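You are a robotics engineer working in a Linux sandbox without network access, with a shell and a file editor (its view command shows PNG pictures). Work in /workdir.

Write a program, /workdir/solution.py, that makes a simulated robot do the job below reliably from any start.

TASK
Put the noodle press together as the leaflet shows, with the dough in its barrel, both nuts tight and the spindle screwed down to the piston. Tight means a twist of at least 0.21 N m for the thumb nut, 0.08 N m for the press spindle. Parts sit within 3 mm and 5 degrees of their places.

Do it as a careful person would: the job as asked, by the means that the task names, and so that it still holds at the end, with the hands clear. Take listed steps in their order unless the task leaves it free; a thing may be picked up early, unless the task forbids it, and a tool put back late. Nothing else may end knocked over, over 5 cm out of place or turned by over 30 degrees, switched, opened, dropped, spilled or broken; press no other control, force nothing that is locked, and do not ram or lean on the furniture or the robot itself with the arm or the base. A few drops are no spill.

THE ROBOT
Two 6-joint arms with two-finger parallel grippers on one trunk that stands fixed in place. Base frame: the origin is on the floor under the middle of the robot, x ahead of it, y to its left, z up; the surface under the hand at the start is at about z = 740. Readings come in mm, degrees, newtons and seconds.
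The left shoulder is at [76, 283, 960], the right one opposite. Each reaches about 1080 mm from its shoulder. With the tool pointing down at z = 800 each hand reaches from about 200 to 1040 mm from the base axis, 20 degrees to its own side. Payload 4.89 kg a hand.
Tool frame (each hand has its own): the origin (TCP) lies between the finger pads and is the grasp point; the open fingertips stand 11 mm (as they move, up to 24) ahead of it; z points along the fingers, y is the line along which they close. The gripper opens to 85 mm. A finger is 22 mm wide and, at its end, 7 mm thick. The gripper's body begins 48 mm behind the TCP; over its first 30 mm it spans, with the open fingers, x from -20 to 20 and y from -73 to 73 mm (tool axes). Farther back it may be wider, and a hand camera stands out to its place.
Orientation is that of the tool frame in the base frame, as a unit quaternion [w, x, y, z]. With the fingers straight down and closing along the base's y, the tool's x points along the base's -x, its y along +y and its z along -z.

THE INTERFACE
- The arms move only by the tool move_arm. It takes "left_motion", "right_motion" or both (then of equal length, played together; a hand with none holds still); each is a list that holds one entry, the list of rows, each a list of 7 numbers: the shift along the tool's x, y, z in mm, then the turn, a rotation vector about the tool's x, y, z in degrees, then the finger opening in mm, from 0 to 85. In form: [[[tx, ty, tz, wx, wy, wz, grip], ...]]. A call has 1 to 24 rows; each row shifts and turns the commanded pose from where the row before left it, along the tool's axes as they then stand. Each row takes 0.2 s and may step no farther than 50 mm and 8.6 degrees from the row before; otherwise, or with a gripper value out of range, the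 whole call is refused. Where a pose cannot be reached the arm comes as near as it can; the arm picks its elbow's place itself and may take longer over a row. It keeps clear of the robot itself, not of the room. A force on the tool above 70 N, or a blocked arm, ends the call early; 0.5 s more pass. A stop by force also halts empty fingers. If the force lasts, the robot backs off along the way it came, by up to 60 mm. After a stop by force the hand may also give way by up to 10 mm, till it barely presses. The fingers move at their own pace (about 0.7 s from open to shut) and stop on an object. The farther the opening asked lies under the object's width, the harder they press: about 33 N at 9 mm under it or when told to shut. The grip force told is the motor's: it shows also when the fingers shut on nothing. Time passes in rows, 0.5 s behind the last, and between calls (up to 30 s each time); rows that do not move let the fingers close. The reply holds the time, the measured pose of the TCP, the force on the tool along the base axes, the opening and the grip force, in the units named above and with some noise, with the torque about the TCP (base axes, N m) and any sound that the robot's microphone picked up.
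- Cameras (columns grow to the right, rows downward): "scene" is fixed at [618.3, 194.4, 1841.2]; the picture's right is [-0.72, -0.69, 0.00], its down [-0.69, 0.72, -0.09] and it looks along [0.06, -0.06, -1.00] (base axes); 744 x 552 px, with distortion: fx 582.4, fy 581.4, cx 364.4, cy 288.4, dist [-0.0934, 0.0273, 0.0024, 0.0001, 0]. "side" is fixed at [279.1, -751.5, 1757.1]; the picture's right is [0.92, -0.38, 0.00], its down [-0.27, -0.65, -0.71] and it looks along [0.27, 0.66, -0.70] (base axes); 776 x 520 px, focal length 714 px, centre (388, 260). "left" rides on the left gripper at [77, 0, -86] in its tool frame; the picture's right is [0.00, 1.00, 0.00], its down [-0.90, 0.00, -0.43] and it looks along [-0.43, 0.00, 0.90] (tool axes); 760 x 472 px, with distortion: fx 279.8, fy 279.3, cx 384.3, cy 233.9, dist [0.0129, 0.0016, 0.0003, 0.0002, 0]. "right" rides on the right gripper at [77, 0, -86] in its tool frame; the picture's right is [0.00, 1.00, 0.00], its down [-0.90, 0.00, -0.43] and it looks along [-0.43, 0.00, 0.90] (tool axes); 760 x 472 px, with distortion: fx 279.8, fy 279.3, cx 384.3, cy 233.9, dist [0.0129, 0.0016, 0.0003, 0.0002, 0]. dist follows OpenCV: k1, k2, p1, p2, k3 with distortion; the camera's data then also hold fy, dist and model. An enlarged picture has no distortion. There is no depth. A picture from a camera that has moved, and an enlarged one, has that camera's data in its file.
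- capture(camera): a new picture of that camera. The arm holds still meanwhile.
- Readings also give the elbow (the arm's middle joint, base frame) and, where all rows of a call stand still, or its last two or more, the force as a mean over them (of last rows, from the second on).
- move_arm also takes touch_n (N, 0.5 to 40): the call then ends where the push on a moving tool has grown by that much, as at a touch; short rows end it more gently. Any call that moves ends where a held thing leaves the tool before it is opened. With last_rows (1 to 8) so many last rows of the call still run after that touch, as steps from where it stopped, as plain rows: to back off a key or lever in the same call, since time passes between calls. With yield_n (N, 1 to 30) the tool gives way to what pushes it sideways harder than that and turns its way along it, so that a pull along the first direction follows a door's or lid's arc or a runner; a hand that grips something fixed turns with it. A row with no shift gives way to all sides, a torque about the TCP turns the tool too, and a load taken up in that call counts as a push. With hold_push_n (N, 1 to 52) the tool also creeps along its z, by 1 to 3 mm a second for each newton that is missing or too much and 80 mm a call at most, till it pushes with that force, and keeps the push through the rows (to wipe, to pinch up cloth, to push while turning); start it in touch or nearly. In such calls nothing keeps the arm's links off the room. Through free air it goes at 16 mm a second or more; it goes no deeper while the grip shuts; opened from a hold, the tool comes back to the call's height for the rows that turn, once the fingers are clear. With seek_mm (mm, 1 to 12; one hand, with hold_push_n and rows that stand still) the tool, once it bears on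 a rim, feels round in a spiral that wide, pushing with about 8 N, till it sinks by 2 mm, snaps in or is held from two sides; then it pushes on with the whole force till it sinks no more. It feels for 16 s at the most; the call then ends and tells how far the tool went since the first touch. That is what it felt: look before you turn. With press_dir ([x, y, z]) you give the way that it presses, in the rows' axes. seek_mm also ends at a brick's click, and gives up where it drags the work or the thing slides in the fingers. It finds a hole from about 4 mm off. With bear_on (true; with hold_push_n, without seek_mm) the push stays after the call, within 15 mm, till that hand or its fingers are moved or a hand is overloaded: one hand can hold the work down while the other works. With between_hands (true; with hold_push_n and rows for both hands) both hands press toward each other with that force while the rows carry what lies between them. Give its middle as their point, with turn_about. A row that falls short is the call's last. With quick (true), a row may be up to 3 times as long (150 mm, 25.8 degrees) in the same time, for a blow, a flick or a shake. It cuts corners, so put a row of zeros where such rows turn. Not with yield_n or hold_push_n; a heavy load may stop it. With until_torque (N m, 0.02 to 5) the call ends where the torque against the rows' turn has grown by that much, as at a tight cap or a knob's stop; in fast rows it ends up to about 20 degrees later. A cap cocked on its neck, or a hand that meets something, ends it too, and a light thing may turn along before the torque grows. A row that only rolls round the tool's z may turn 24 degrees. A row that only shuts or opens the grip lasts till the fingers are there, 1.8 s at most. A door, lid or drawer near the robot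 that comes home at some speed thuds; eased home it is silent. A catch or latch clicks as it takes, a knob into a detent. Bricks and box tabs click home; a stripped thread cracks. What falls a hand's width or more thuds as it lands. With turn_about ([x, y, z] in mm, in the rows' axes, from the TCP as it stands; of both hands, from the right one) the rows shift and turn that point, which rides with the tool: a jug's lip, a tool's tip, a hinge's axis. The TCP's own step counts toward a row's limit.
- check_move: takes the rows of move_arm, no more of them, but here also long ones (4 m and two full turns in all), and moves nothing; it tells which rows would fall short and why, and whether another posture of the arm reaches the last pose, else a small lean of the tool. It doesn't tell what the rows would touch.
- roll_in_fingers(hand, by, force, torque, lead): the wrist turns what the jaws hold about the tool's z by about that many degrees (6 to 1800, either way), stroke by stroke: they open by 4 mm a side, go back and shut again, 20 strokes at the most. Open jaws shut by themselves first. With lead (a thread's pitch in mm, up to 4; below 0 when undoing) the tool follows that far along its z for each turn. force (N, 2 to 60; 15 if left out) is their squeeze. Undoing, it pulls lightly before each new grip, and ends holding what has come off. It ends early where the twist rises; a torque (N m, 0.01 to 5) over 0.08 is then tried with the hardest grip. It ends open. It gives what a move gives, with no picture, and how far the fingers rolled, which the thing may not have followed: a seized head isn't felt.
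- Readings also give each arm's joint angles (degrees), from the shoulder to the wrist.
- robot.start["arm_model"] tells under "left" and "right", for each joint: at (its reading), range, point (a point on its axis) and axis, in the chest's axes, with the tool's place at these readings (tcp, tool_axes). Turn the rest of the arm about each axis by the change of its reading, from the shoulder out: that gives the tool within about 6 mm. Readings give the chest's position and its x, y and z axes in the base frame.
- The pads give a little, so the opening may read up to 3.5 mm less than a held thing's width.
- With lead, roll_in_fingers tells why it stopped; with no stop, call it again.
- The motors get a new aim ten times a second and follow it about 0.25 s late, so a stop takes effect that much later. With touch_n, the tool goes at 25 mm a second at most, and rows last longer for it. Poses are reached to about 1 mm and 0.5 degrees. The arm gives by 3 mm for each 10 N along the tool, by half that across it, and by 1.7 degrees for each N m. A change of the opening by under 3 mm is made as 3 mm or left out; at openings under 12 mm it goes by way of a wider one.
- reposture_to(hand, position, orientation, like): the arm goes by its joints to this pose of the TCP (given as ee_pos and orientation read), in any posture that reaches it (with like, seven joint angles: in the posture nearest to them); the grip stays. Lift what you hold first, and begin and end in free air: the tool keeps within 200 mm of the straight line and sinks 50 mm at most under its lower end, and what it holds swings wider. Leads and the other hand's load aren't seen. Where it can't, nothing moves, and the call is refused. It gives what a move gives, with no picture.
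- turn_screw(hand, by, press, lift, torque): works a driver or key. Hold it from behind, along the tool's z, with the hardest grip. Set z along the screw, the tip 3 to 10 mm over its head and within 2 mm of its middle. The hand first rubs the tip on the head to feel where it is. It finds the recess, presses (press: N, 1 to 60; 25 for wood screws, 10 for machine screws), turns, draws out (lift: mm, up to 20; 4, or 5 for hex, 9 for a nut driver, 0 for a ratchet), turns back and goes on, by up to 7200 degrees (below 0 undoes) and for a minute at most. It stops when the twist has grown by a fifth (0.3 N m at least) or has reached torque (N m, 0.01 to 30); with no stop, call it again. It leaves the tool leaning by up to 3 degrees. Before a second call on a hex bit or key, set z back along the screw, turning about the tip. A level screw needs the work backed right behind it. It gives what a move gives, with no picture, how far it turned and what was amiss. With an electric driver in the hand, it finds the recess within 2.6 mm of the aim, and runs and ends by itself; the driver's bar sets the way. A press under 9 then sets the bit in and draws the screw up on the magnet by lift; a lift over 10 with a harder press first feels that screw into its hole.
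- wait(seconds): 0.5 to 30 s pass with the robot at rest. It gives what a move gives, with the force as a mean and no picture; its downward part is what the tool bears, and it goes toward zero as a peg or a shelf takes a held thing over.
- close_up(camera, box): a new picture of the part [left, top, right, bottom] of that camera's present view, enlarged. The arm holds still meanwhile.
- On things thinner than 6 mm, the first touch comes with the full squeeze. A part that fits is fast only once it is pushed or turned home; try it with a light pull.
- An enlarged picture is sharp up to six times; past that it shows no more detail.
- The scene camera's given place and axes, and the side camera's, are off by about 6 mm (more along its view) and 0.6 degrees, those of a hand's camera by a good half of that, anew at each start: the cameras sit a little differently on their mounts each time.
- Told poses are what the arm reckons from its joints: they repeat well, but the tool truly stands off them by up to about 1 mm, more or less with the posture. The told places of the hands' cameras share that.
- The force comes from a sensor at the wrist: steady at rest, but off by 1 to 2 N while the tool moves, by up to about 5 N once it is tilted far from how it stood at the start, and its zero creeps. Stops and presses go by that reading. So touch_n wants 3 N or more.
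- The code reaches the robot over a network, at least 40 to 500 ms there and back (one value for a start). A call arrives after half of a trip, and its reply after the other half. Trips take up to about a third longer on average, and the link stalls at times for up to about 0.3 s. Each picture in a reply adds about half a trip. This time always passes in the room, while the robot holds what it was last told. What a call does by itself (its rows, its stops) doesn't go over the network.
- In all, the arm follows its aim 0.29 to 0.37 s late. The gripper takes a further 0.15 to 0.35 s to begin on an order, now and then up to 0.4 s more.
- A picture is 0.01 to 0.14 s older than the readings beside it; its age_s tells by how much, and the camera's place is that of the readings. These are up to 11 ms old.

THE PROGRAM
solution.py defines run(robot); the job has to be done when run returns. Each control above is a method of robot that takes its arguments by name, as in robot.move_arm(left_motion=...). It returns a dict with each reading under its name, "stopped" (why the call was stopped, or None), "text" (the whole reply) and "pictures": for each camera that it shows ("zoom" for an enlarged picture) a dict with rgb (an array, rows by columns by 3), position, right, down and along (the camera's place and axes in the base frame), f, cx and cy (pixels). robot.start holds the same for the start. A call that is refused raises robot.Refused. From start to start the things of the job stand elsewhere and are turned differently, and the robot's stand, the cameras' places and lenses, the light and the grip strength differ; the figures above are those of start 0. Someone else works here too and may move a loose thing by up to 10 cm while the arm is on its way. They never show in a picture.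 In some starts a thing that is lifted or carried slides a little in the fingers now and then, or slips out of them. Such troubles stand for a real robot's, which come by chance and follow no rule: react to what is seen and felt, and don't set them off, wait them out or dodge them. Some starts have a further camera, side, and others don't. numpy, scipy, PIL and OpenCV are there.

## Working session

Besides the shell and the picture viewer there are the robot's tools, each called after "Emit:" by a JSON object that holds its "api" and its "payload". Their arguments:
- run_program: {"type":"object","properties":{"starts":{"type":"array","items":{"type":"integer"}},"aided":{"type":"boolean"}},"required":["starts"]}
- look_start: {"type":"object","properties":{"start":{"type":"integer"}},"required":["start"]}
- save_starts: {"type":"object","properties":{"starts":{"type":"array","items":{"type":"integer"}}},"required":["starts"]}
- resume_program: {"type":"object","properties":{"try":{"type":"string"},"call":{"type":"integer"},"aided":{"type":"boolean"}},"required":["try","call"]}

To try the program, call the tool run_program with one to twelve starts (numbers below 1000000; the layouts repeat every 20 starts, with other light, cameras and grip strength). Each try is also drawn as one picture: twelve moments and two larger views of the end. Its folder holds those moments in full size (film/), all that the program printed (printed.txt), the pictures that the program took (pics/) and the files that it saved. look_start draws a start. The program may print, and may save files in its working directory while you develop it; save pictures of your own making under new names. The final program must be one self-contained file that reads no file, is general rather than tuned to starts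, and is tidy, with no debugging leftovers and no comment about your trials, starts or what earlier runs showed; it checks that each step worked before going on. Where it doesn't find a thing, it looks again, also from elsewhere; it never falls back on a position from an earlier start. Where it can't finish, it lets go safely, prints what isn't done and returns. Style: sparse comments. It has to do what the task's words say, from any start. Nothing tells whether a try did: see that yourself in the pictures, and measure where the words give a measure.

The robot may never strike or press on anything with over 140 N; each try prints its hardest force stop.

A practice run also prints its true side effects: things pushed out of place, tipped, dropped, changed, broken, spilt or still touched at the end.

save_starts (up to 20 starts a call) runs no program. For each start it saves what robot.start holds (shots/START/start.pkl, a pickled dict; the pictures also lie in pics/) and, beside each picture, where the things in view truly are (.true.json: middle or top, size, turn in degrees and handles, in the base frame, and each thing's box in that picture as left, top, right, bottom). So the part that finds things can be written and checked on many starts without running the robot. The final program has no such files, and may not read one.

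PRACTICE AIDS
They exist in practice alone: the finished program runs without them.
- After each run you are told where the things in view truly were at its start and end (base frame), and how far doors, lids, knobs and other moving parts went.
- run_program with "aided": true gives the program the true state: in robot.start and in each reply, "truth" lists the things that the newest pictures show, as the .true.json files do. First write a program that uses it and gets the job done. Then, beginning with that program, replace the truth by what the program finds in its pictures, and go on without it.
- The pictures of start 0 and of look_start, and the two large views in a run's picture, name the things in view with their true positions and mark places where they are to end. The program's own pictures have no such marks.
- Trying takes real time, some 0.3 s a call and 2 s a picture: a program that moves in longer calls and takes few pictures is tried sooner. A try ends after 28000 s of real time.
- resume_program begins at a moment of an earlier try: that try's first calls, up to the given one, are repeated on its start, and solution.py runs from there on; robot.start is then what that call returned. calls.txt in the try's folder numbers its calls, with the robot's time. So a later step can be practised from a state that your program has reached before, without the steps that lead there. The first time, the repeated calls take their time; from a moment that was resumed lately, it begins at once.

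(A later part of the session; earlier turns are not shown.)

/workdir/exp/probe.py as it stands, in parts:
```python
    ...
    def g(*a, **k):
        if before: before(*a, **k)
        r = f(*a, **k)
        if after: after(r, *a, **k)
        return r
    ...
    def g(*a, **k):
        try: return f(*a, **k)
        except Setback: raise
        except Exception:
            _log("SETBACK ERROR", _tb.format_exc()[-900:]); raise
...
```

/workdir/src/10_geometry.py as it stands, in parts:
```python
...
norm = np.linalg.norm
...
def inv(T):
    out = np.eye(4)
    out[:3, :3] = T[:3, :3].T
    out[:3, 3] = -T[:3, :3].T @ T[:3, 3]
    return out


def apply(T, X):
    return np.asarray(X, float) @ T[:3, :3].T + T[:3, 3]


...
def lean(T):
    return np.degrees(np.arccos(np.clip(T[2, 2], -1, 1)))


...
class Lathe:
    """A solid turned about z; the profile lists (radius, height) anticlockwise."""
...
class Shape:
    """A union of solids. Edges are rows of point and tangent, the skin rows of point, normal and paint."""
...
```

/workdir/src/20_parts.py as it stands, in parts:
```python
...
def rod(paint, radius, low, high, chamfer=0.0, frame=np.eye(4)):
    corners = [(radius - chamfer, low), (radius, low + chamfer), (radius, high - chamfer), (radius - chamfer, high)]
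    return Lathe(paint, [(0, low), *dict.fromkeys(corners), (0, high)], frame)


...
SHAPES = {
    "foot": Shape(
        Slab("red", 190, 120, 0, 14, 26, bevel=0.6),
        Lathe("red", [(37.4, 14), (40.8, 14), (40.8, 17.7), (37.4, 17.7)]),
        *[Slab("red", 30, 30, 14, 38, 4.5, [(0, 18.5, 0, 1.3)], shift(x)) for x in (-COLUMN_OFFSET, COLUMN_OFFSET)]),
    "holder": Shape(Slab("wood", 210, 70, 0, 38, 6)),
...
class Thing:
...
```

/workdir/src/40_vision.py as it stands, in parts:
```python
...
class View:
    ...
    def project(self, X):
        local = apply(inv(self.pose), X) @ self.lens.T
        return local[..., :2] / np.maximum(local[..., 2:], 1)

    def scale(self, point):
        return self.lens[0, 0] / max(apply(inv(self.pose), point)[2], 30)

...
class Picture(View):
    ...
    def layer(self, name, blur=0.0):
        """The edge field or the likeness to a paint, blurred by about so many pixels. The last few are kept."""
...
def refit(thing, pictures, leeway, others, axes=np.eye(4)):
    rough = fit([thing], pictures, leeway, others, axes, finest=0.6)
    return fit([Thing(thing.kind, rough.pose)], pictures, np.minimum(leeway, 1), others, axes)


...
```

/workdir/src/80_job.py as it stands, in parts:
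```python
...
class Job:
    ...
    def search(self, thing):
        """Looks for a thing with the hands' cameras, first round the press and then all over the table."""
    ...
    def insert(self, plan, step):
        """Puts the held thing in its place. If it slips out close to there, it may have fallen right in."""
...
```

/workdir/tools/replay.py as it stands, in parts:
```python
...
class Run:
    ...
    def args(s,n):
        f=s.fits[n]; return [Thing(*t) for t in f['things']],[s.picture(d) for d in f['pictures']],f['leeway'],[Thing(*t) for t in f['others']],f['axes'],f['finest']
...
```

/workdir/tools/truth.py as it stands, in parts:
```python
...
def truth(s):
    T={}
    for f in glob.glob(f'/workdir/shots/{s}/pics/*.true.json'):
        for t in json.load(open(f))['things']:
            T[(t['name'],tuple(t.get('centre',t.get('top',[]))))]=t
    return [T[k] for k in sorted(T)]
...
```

View /workdir/view/a.png

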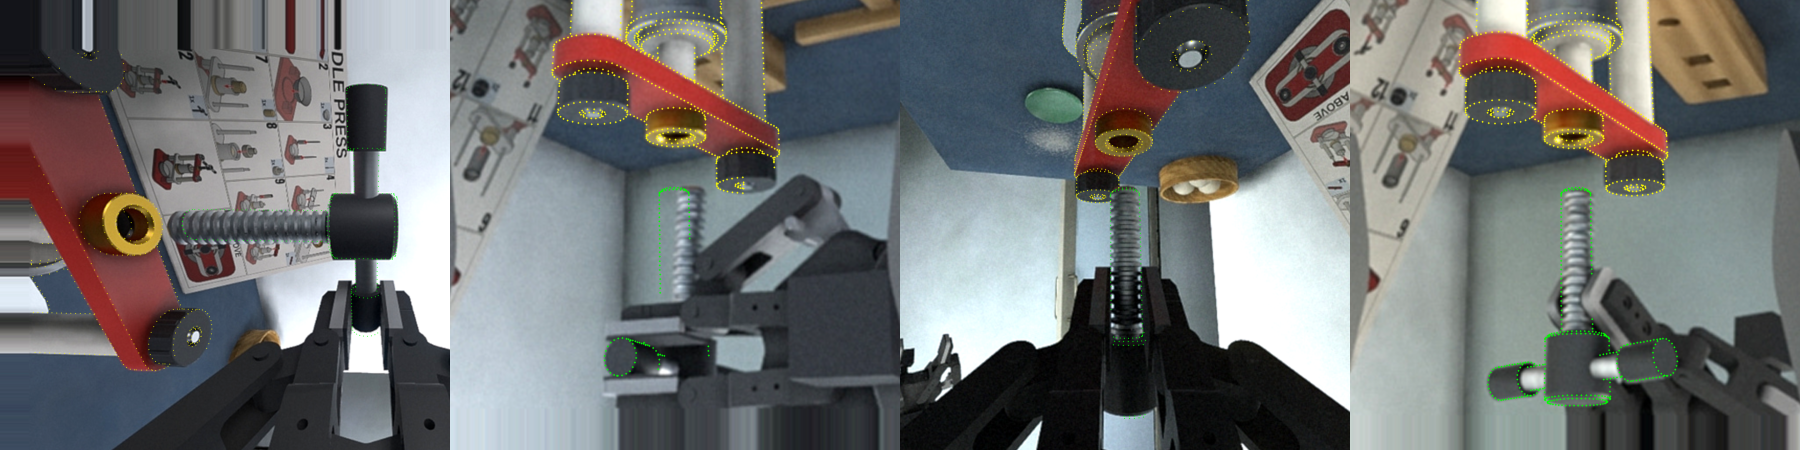

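```bash
cd /workdir && cat > /tmp/sp.py <<'EOF'
import sys; sys.path.insert(0,'/workdir/tools')
from replay import *
import os
if not os.path.exists('/tmp/spcases.pkl'):
    C=[]
    for d in sorted(glob.glob('/workdir/runs/0[23]*_start*/fits.pkl')):
        name=d.split('/')[-2]
        if name[:3] not in('021','022','024','030','032','033'): continue
        R=Run(name); prev=None; first=True
        for n in sorted(R.fits):
            f=R.fits[n]
            if f['who'].endswith('>pick'): first=True
            if f['who']=='line_up>refit' and prev=='line_up>watch' and f['things'][0][0]=='spindle' and first:
                first=False; th,ps,lee,ot,ax,_=R.args(n)
                tr=[u['centre'] for u in R.truth[f['pictures'][0]['id']] if 'spindle' in u['name']]
                if tr: C.append((name,n,f,[R.jpg[p['id']] for p in f['pictures']],tr[0]))
            prev=f['who']
    pickle.dump(C,open('/tmp/spcases.pkl','wb'))
C=pickle.load(open('/tmp/spcases.pkl','rb')); rest=SHAPES['spindle'].solids[1:]
def pic(d,j):
    p=Picture(np.ascontiguousarray(cv2.imdecode(j,1)[...,::-1]),d['pose'],d['lens'],d['gripper']); p.table_tone=d['tone']; return p
def test(tag,solids,verbose=False):
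    SHAPES['spindle']=Shape(*solids,*rest); E=[];S=[]
    for name,n,f,J,tr in C:
        ps=[pic(d,j) for d,j in zip(f['pictures'],J)]; g=Thing(*f['things'][0]); ot=[Thing(*t) for t in f['others']]; ax=f['axes']
        a=refit(g,ps,[1.5,.7,1.5,.7,1.5,.7],ot,ax); b=refit(g,ps,[7,1.5,7,*6*np.abs((inv(g.pose)@ax)[2,:3])+[2,10,3]],ot,ax)
        if b.score>a.score+.02: a=b
        E.append(apply(a.pose,g.shape.middle)-tr); S.append(a.score)
        if verbose and norm(E[-1][:2])>1: print(name,n,E[-1],a.score,a is b)
    e=norm(np.array(E)[:,:2],axis=1); print(tag,len(e),'score',np.mean(S).round(3),'err',e.mean().round(2),np.sort(e)[-5:],flush=True)
if __name__=='__main__':
    for r in map(float,sys.argv[1:]): test(r,[rod('steel',r,0,66,1.2*(r>6))])
EOF
export OMP_NUM_THREADS=1; python3 /tmp/sp.py 6.8; python3 /tmp/sp.py 6.3 5.9 5.6 & python3 /tmp/sp.py 5.3 5.0 4.7; wait
```

```text
6.8 26 score 0.611 err 1.13 [2.05 2.12 2.15 2.42 3.96]
5.3 26 score 0.58 err 1.42 [2.03 2.2  2.23 2.62 2.65]
6.3 26 score 0.605 err 1.14 [1.88 1.98 1.99 2.44 2.68]
5.0 26 score 0.569 err 1.55 [2.1  2.21 2.4  2.58 2.96]
5.9 26 score 0.591 err 1.29 [1.73 2.06 2.09 2.31 2.87]
4.7 26 score 0.574 err 1.71 [2.48 2.79 2.9  2.92 2.96]
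5.6 26 score 0.588 err 1.34 [1.9  2.09 2.17 2.32 2.62]
```

```bash
cd /workdir && OMP_NUM_THREADS=1 python3 - <<'EOF'
import sys; sys.path.insert(0,'/tmp')
from sp import *
ims=[]
for k in (0,1):
  for name,n,f,J,tr in C[::4]:
    p=pic(f['pictures'][k],J[k]); t=Thing(*f['things'][0]); c=p.project(apply(t.pose,[0,0,22])); h=int(p.scale(t.middle)*64)
    E=p.layer('edges'); e=np.hypot(E[...,0],E[...,1])
    im=bgr(p.rgb,1.2); im2=im.copy(); im2[...,2]=np.maximum(im2[...,2],e*255); im2[...,:2]=im2[...,:2]*(1-e[...,None])
    ims.append(np.vstack([cv2.resize(cv2.getRectSubPix(i,(h*2//3,h),tuple(map(float,c))),(170,255),interpolation=cv2.INTER_CUBIC) for i in (im,im2)]))
cv2.imwrite('view/a.png',np.vstack([np.hstack(ims[:7]),np.hstack(ims[7:])]))
EOF
```

```text
(no output)
```

View /workdir/view/a.png

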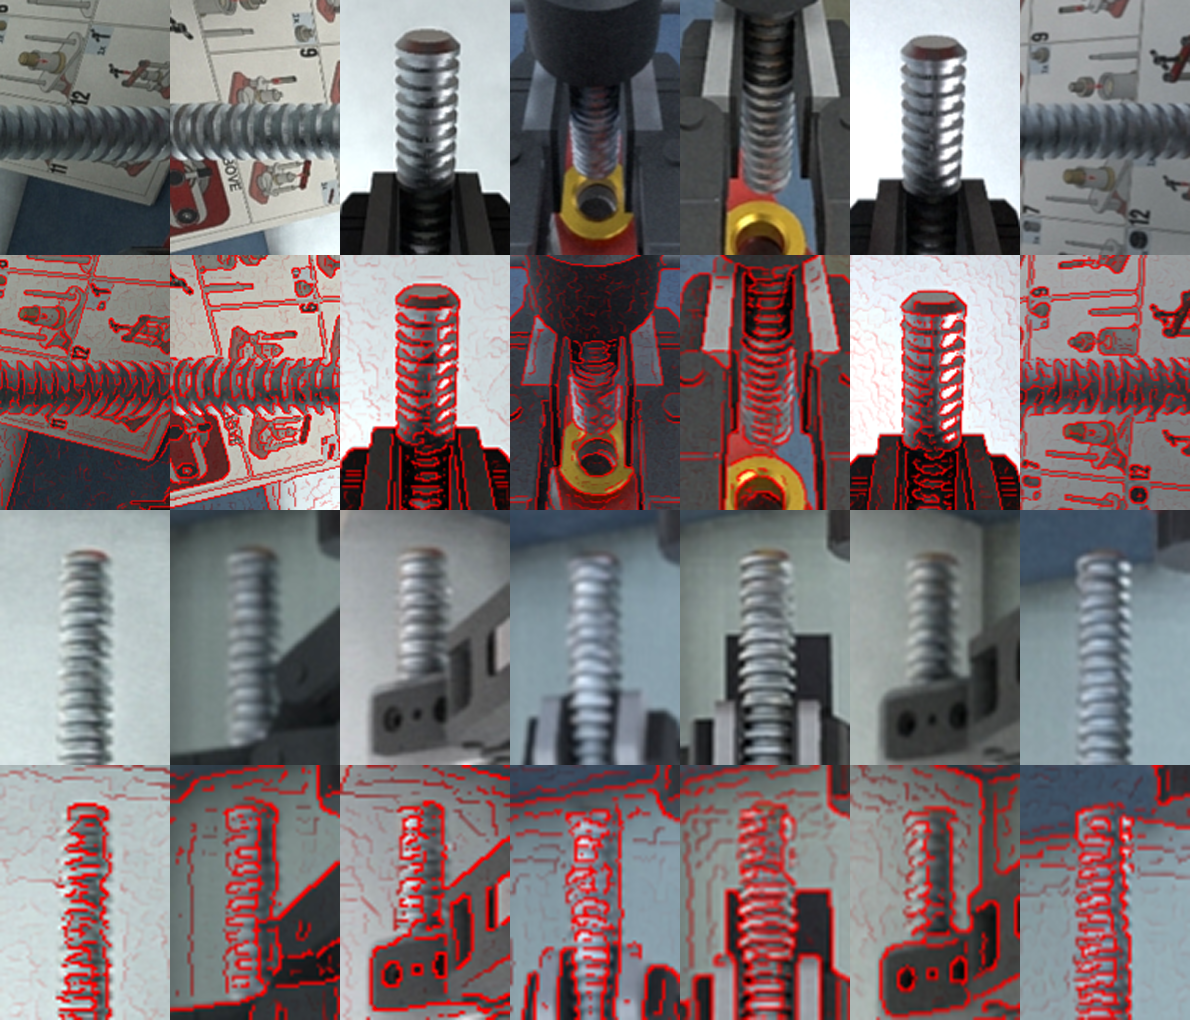

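```bash
cd /workdir && cat > /tmp/sp2.py <<'EOF'
import sys; sys.path.insert(0,'/tmp')
from sp import *
for a in sys.argv[1:]:
    r,s=map(float,a.split(','))
    test(a,[Lathe('steel',[(0,0),(r-2,0),*[(r,z) for z in np.arange(2,65,s)],(r,66),(0,66)])],len(sys.argv)==2)
EOF
export OMP_NUM_THREADS=1; python3 /tmp/sp2.py 7,4 7,8 7,5.3 6.8,2.7 & python3 /tmp/sp2.py 6.6,4 6.6,8 6.6,5.3 6.8,6.7; wait
```

```text
7,4 26 score 0.545 err 1.07 [1.48 1.78 1.9  3.15 4.55]
6.6,4 26 score 0.548 err 1.07 [1.66 1.67 2.24 3.26 4.31]
7,8 26 score 0.569 err 1.15 [1.81 1.99 2.09 2.22 4.07]
6.6,8 26 score 0.571 err 1.09 [1.62 1.75 2.08 3.29 4.12]
7,5.3 26 score 0.544 err 1.17 [2.16 2.16 2.42 2.53 4.31]
6.6,5.3 26 score 0.547 err 1.19 [1.98 2.11 2.31 3.23 4.12]
6.8,6.7 26 score 0.556 err 1.07 [1.82 1.92 2.25 2.36 2.48]
6.8,2.7 26 score 0.523 err 1.1 [1.69 1.8  2.13 2.51 4.32]
```

```bash
cd /workdir && cat > tools/attempts.py <<'EOF'
import glob,re,sys,collections
A=collections.defaultdict(list)
for f in sorted(glob.glob('/workdir/runs/0*_start*/log.txt')):
    name=f.split('/')[-2]
    if int(name[:3])<int(sys.argv[1]): continue
    cur=None
    for l in open(f):
        if ' PICK ' in l or 'STEP' in l or 'SETBACK' in l:
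            if cur and cur[1]: A[cur[0]].append((cur[1],name,cur[2]))
            cur=[l.split('PICK ')[1].split()[0],0,re.search(r'cost \S+ tilt \S+',l).group(0)[5:]] if 'PICK' in l else None
        elif cur and "{'touch_n': 5}" in l and 'take_hold' not in l: cur[1]+=1
        elif cur and 'confirm>' in l:
            if cur[1]: A[cur[0]].append((cur[1],name,cur[2]))
            cur=None
for k,v in A.items(): print(k,dict(collections.Counter(n for n,*_ in v)),[x for x in v if x[0]>1])
EOF
python3 tools/attempts.py 20 | cut -c1-700; OMP_NUM_THREADS=1 python3 - <<'EOF'
import sys; sys.path.insert(0,'/tmp')
from sp import *
np.set_printoptions(precision=1)
for name,n,f,J,tr in C:
    ps=[pic(d,j) for d,j in zip(f['pictures'],J)]; g=Thing(*f['things'][0]); ot=[Thing(*t) for t in f['others']]; ax=f['axes']
    a=refit(g,ps,[1.5,.7,1.5,.7,1.5,.7],ot,ax); b=refit(g,ps,[7,1.5,7,*6*np.abs((inv(g.pose)@ax)[2,:3])+[2,10,3]],ot,ax)
    e=lambda T:(apply(T,g.shape.middle)-tr)@ax[:3,:3]
    print(name[4:],'H' if abs(ax[2,1])>.5 or norm((inv(g.pose)@ax)[1,3])>15 else ' ',round(180-lean(ax)),'prior',e(g.pose),'a',e(a.pose),'b',e(b.pose),round(b.score-a.score,2),'tipmove',((a.pose-g.pose)[:3,3]@ax[:3,:3]))
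EOF
```

```text
dish {1: 38} []
column {1: 73, 2: 1} [(2, '033_start211', '8.5 tilt 30/60')]
plate {1: 36} []
die {1: 35} []
barrel {1: 42} []
dough {1: 33} []
piston {1: 33} []
tube {1: 66} []
bar {1: 32} []
nut {1: 62, 2: 2, 4: 1} [(2, '020_start55', '4.2 tilt 0/0'), (2, '023_start42', '8.1 tilt 15/15'), (4, '024_start66', '11.2 tilt 15/75')]
spindle {1: 26, 3: 2, 2: 1, 4: 3} [(3, '021_start52', '6.8 tilt 19/70'), (2, '022_start40', '6.7 tilt 20/70'), (4, '030_start105', '6.3 tilt 20/70'), (3, '032_start209', '8.3 tilt 8/90'), (4, '033_start201', '11.7 tilt 2/90'), (4, '033_start212', '8.4 tilt 36/55')]
start49 H 90 prior [ 1.9 -0.5 -1.2] a [-0.9 -0.6  2.3] b [-0.8  0.   2. ] -0.09 tipmove [-2.8 -0.1  3.4]
start52   70 prior [ 0.1  0.6 -0.2] a [-0.8  1.3  1.6] b [-0.7  1.3  1.5] -0.0 tipmove [-1.2  0.6  2.6]
start55 H 90 prior [ 1.6 -0.6 -0.2] a [ 0.3 -0.6  0.4] b [ 0.3 -0.5  0.4] 0.0 tipmove [-1.2 -0.   0.1]
start40   70 prior [-0.9 -0.1  1.4] a [-1.5 -0.5  1.6] b [-1.5 -0.5  1.6] -0.0 tipmove [-1.3 -0.7  1.8]
start41 H 90 prior [0.7 0.3 0.4] a [-0.4  1.1  0.6] b [-0.7  0.8  0.9] 0.01 tipmove [-1.   0.8  0.2]
start50 H 90 prior [ 1.  -0.3  1.2] a [ 0.3 -0.5  1.4] b [ 0.3 -0.5  1.4] -0.0 tipmove [-0.1 -0.1 -0.2]
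start53 H 90 prior [0.6 0.8 0.8] a [0.5 1.1 1.1] b [0.5 1.1 1.1] -0.0 tipmove [0.  0.2 0.2]
start56   90 prior [ 1.1 -0.8  0.3] a [-1.  -0.2 -1.1] b [-0.9 -0.1 -1.2] 0.0 tipmove [-2.2  0.5 -3.9]
start66   90 prior [ 0.3 -0.5  0.5] a [-0.  -0.2  0.4] b [ 0.1 -0.1  0.1] 0.0 tipmove [-0.3  0.3 -1. ]
start105   70 prior [-1.5 -0.4 -0. ] a [-1.6  0.4  1.7] b [-1.6  0.4  1.7] -0.0 tipmove [-0.9  0.5  3.7]
start108   70 prior [-0.3  0.3  0.5] a [-0.1  0.5  0.7] b [0.2 0.3 0.6] -0.0 tipmove [ 0.   0.2 -0.5]
start119   55 prior [-1.3 -0.1  3.6] a [0.7 0.2 1.1] b [0.7 0.3 1.1] -0.0 tipmove [ 2.2 -0.2 -2.2]
start119   70 prior [-0.8  0.6  0.9] a [-0.   0.4  0.3] b [-0.   0.4  0.3] 0.0 tipmove [ 0.8 -0.5 -0.5]
start202   70 prior [ 1.5 -0.3 -2.1] a [-0.8 -0.3  0.6] b [-0.5 -0.2 -0.6] 0.0 tipmove [-0.4 -0.3 -3.9]
start203   90 prior [ 0.5 -0.5 -1.1] a [ 0.4 -0.8 -0.6] b [ 0.4 -0.8 -0.6] 0.0 tipmove [-0.1 -0.5  0.1]
start206   90 prior [ 0.2 -0.   0.1] a [-0.7  0.2 -0. ] b [-0.7  0.2 -0. ] 0.0 tipmove [-0.9  0.  -0.8]
start207   90 prior [-0.2 -1.2 -2.3] a [ 1.  -0.2 -0.2] b [ 1.  -0.1  0.7] 0.0 tipmove [1.2 1.1 2.8]
start209   90 prior [-0.2 -0.  -0. ] a [-1.1 -0.3 -0.1] b [-1.1 -0.2 -0.2] -0.0 tipmove [-1.  -0.1 -2.6]
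start201 H 90 prior [ 0.6 -0.3  1.5] a [-0.9  0.4  2. ] b [-1.   0.3  3.7] 0.04 tipmove [-1.5  0.7 -0.5]
start201   55 prior [-0.7  0.3 -0.4] a [-0.5  0.1 -0.4] b [-0.5  0.  -0.3] 0.01 tipmove [ 1.2 -0.  -1.5]
start211   90 prior [1.5 0.2 0.2] a [-0.6 -0.4  0.1] b [-0.7 -0.5 -2.8] -0.03 tipmove [-2.1 -0.4 -0.5]
start212   55 prior [ 1.  -0.4 -0.3] a [ 0.2  1.  -0.3] b [-1.  -0.4  0.9] -0.0 tipmove [-1.7  1.4  1.2]
start212   70 prior [0.  0.2 1.4] a [-0.9 -0.3 -0.4] b [-0.9 -0.3 -0.4] 0.0 tipmove [-1.2 -0.2 -1.1]
start213   55 prior [-0.9  0.1  1.2] a [ 0.3 -0.3  0.7] b [ 0.3 -0.4  0.7] 0.0 tipmove [ 1.  -0.5 -0.7]
start215 H 90 prior [ 1.2 -1.1  0.1] a [-0.3 -1.7  1.3] b [-0.3 -1.6  1.4] 0.0 tipmove [-1.2 -0.6  0.8]
start216 H 90 prior [-0.5  1.1  1.9] a [-1.   1.   1.4] b [ 10.5   2.3 -20.5] -0.19 tipmove [-0.4 -0.1 -0.2]
```

```bash
cd /workdir; ls; wc -l src/*; cat tools/build.sh
```

```text
exp
old
pics
runs
shots
solution.py
src
start0
tools
view
  261 src/10_geometry.py
  137 src/20_parts.py
  114 src/30_arm.py
  290 src/40_vision.py
  154 src/50_hand.py
  327 src/60_world.py
  251 src/70_plan.py
  411 src/80_job.py
 1945 total
#!/bin/bash
# tools/build.sh [final | extra files...]
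cd /workdir
if [ "$1" = final ]; then cat src/*.py > solution.py; else cat src/*.py exp/probe.py "$@" > solution.py; fi
python3 -c "import solution" && rm -rf __pycache__ && wc -l solution.py
```

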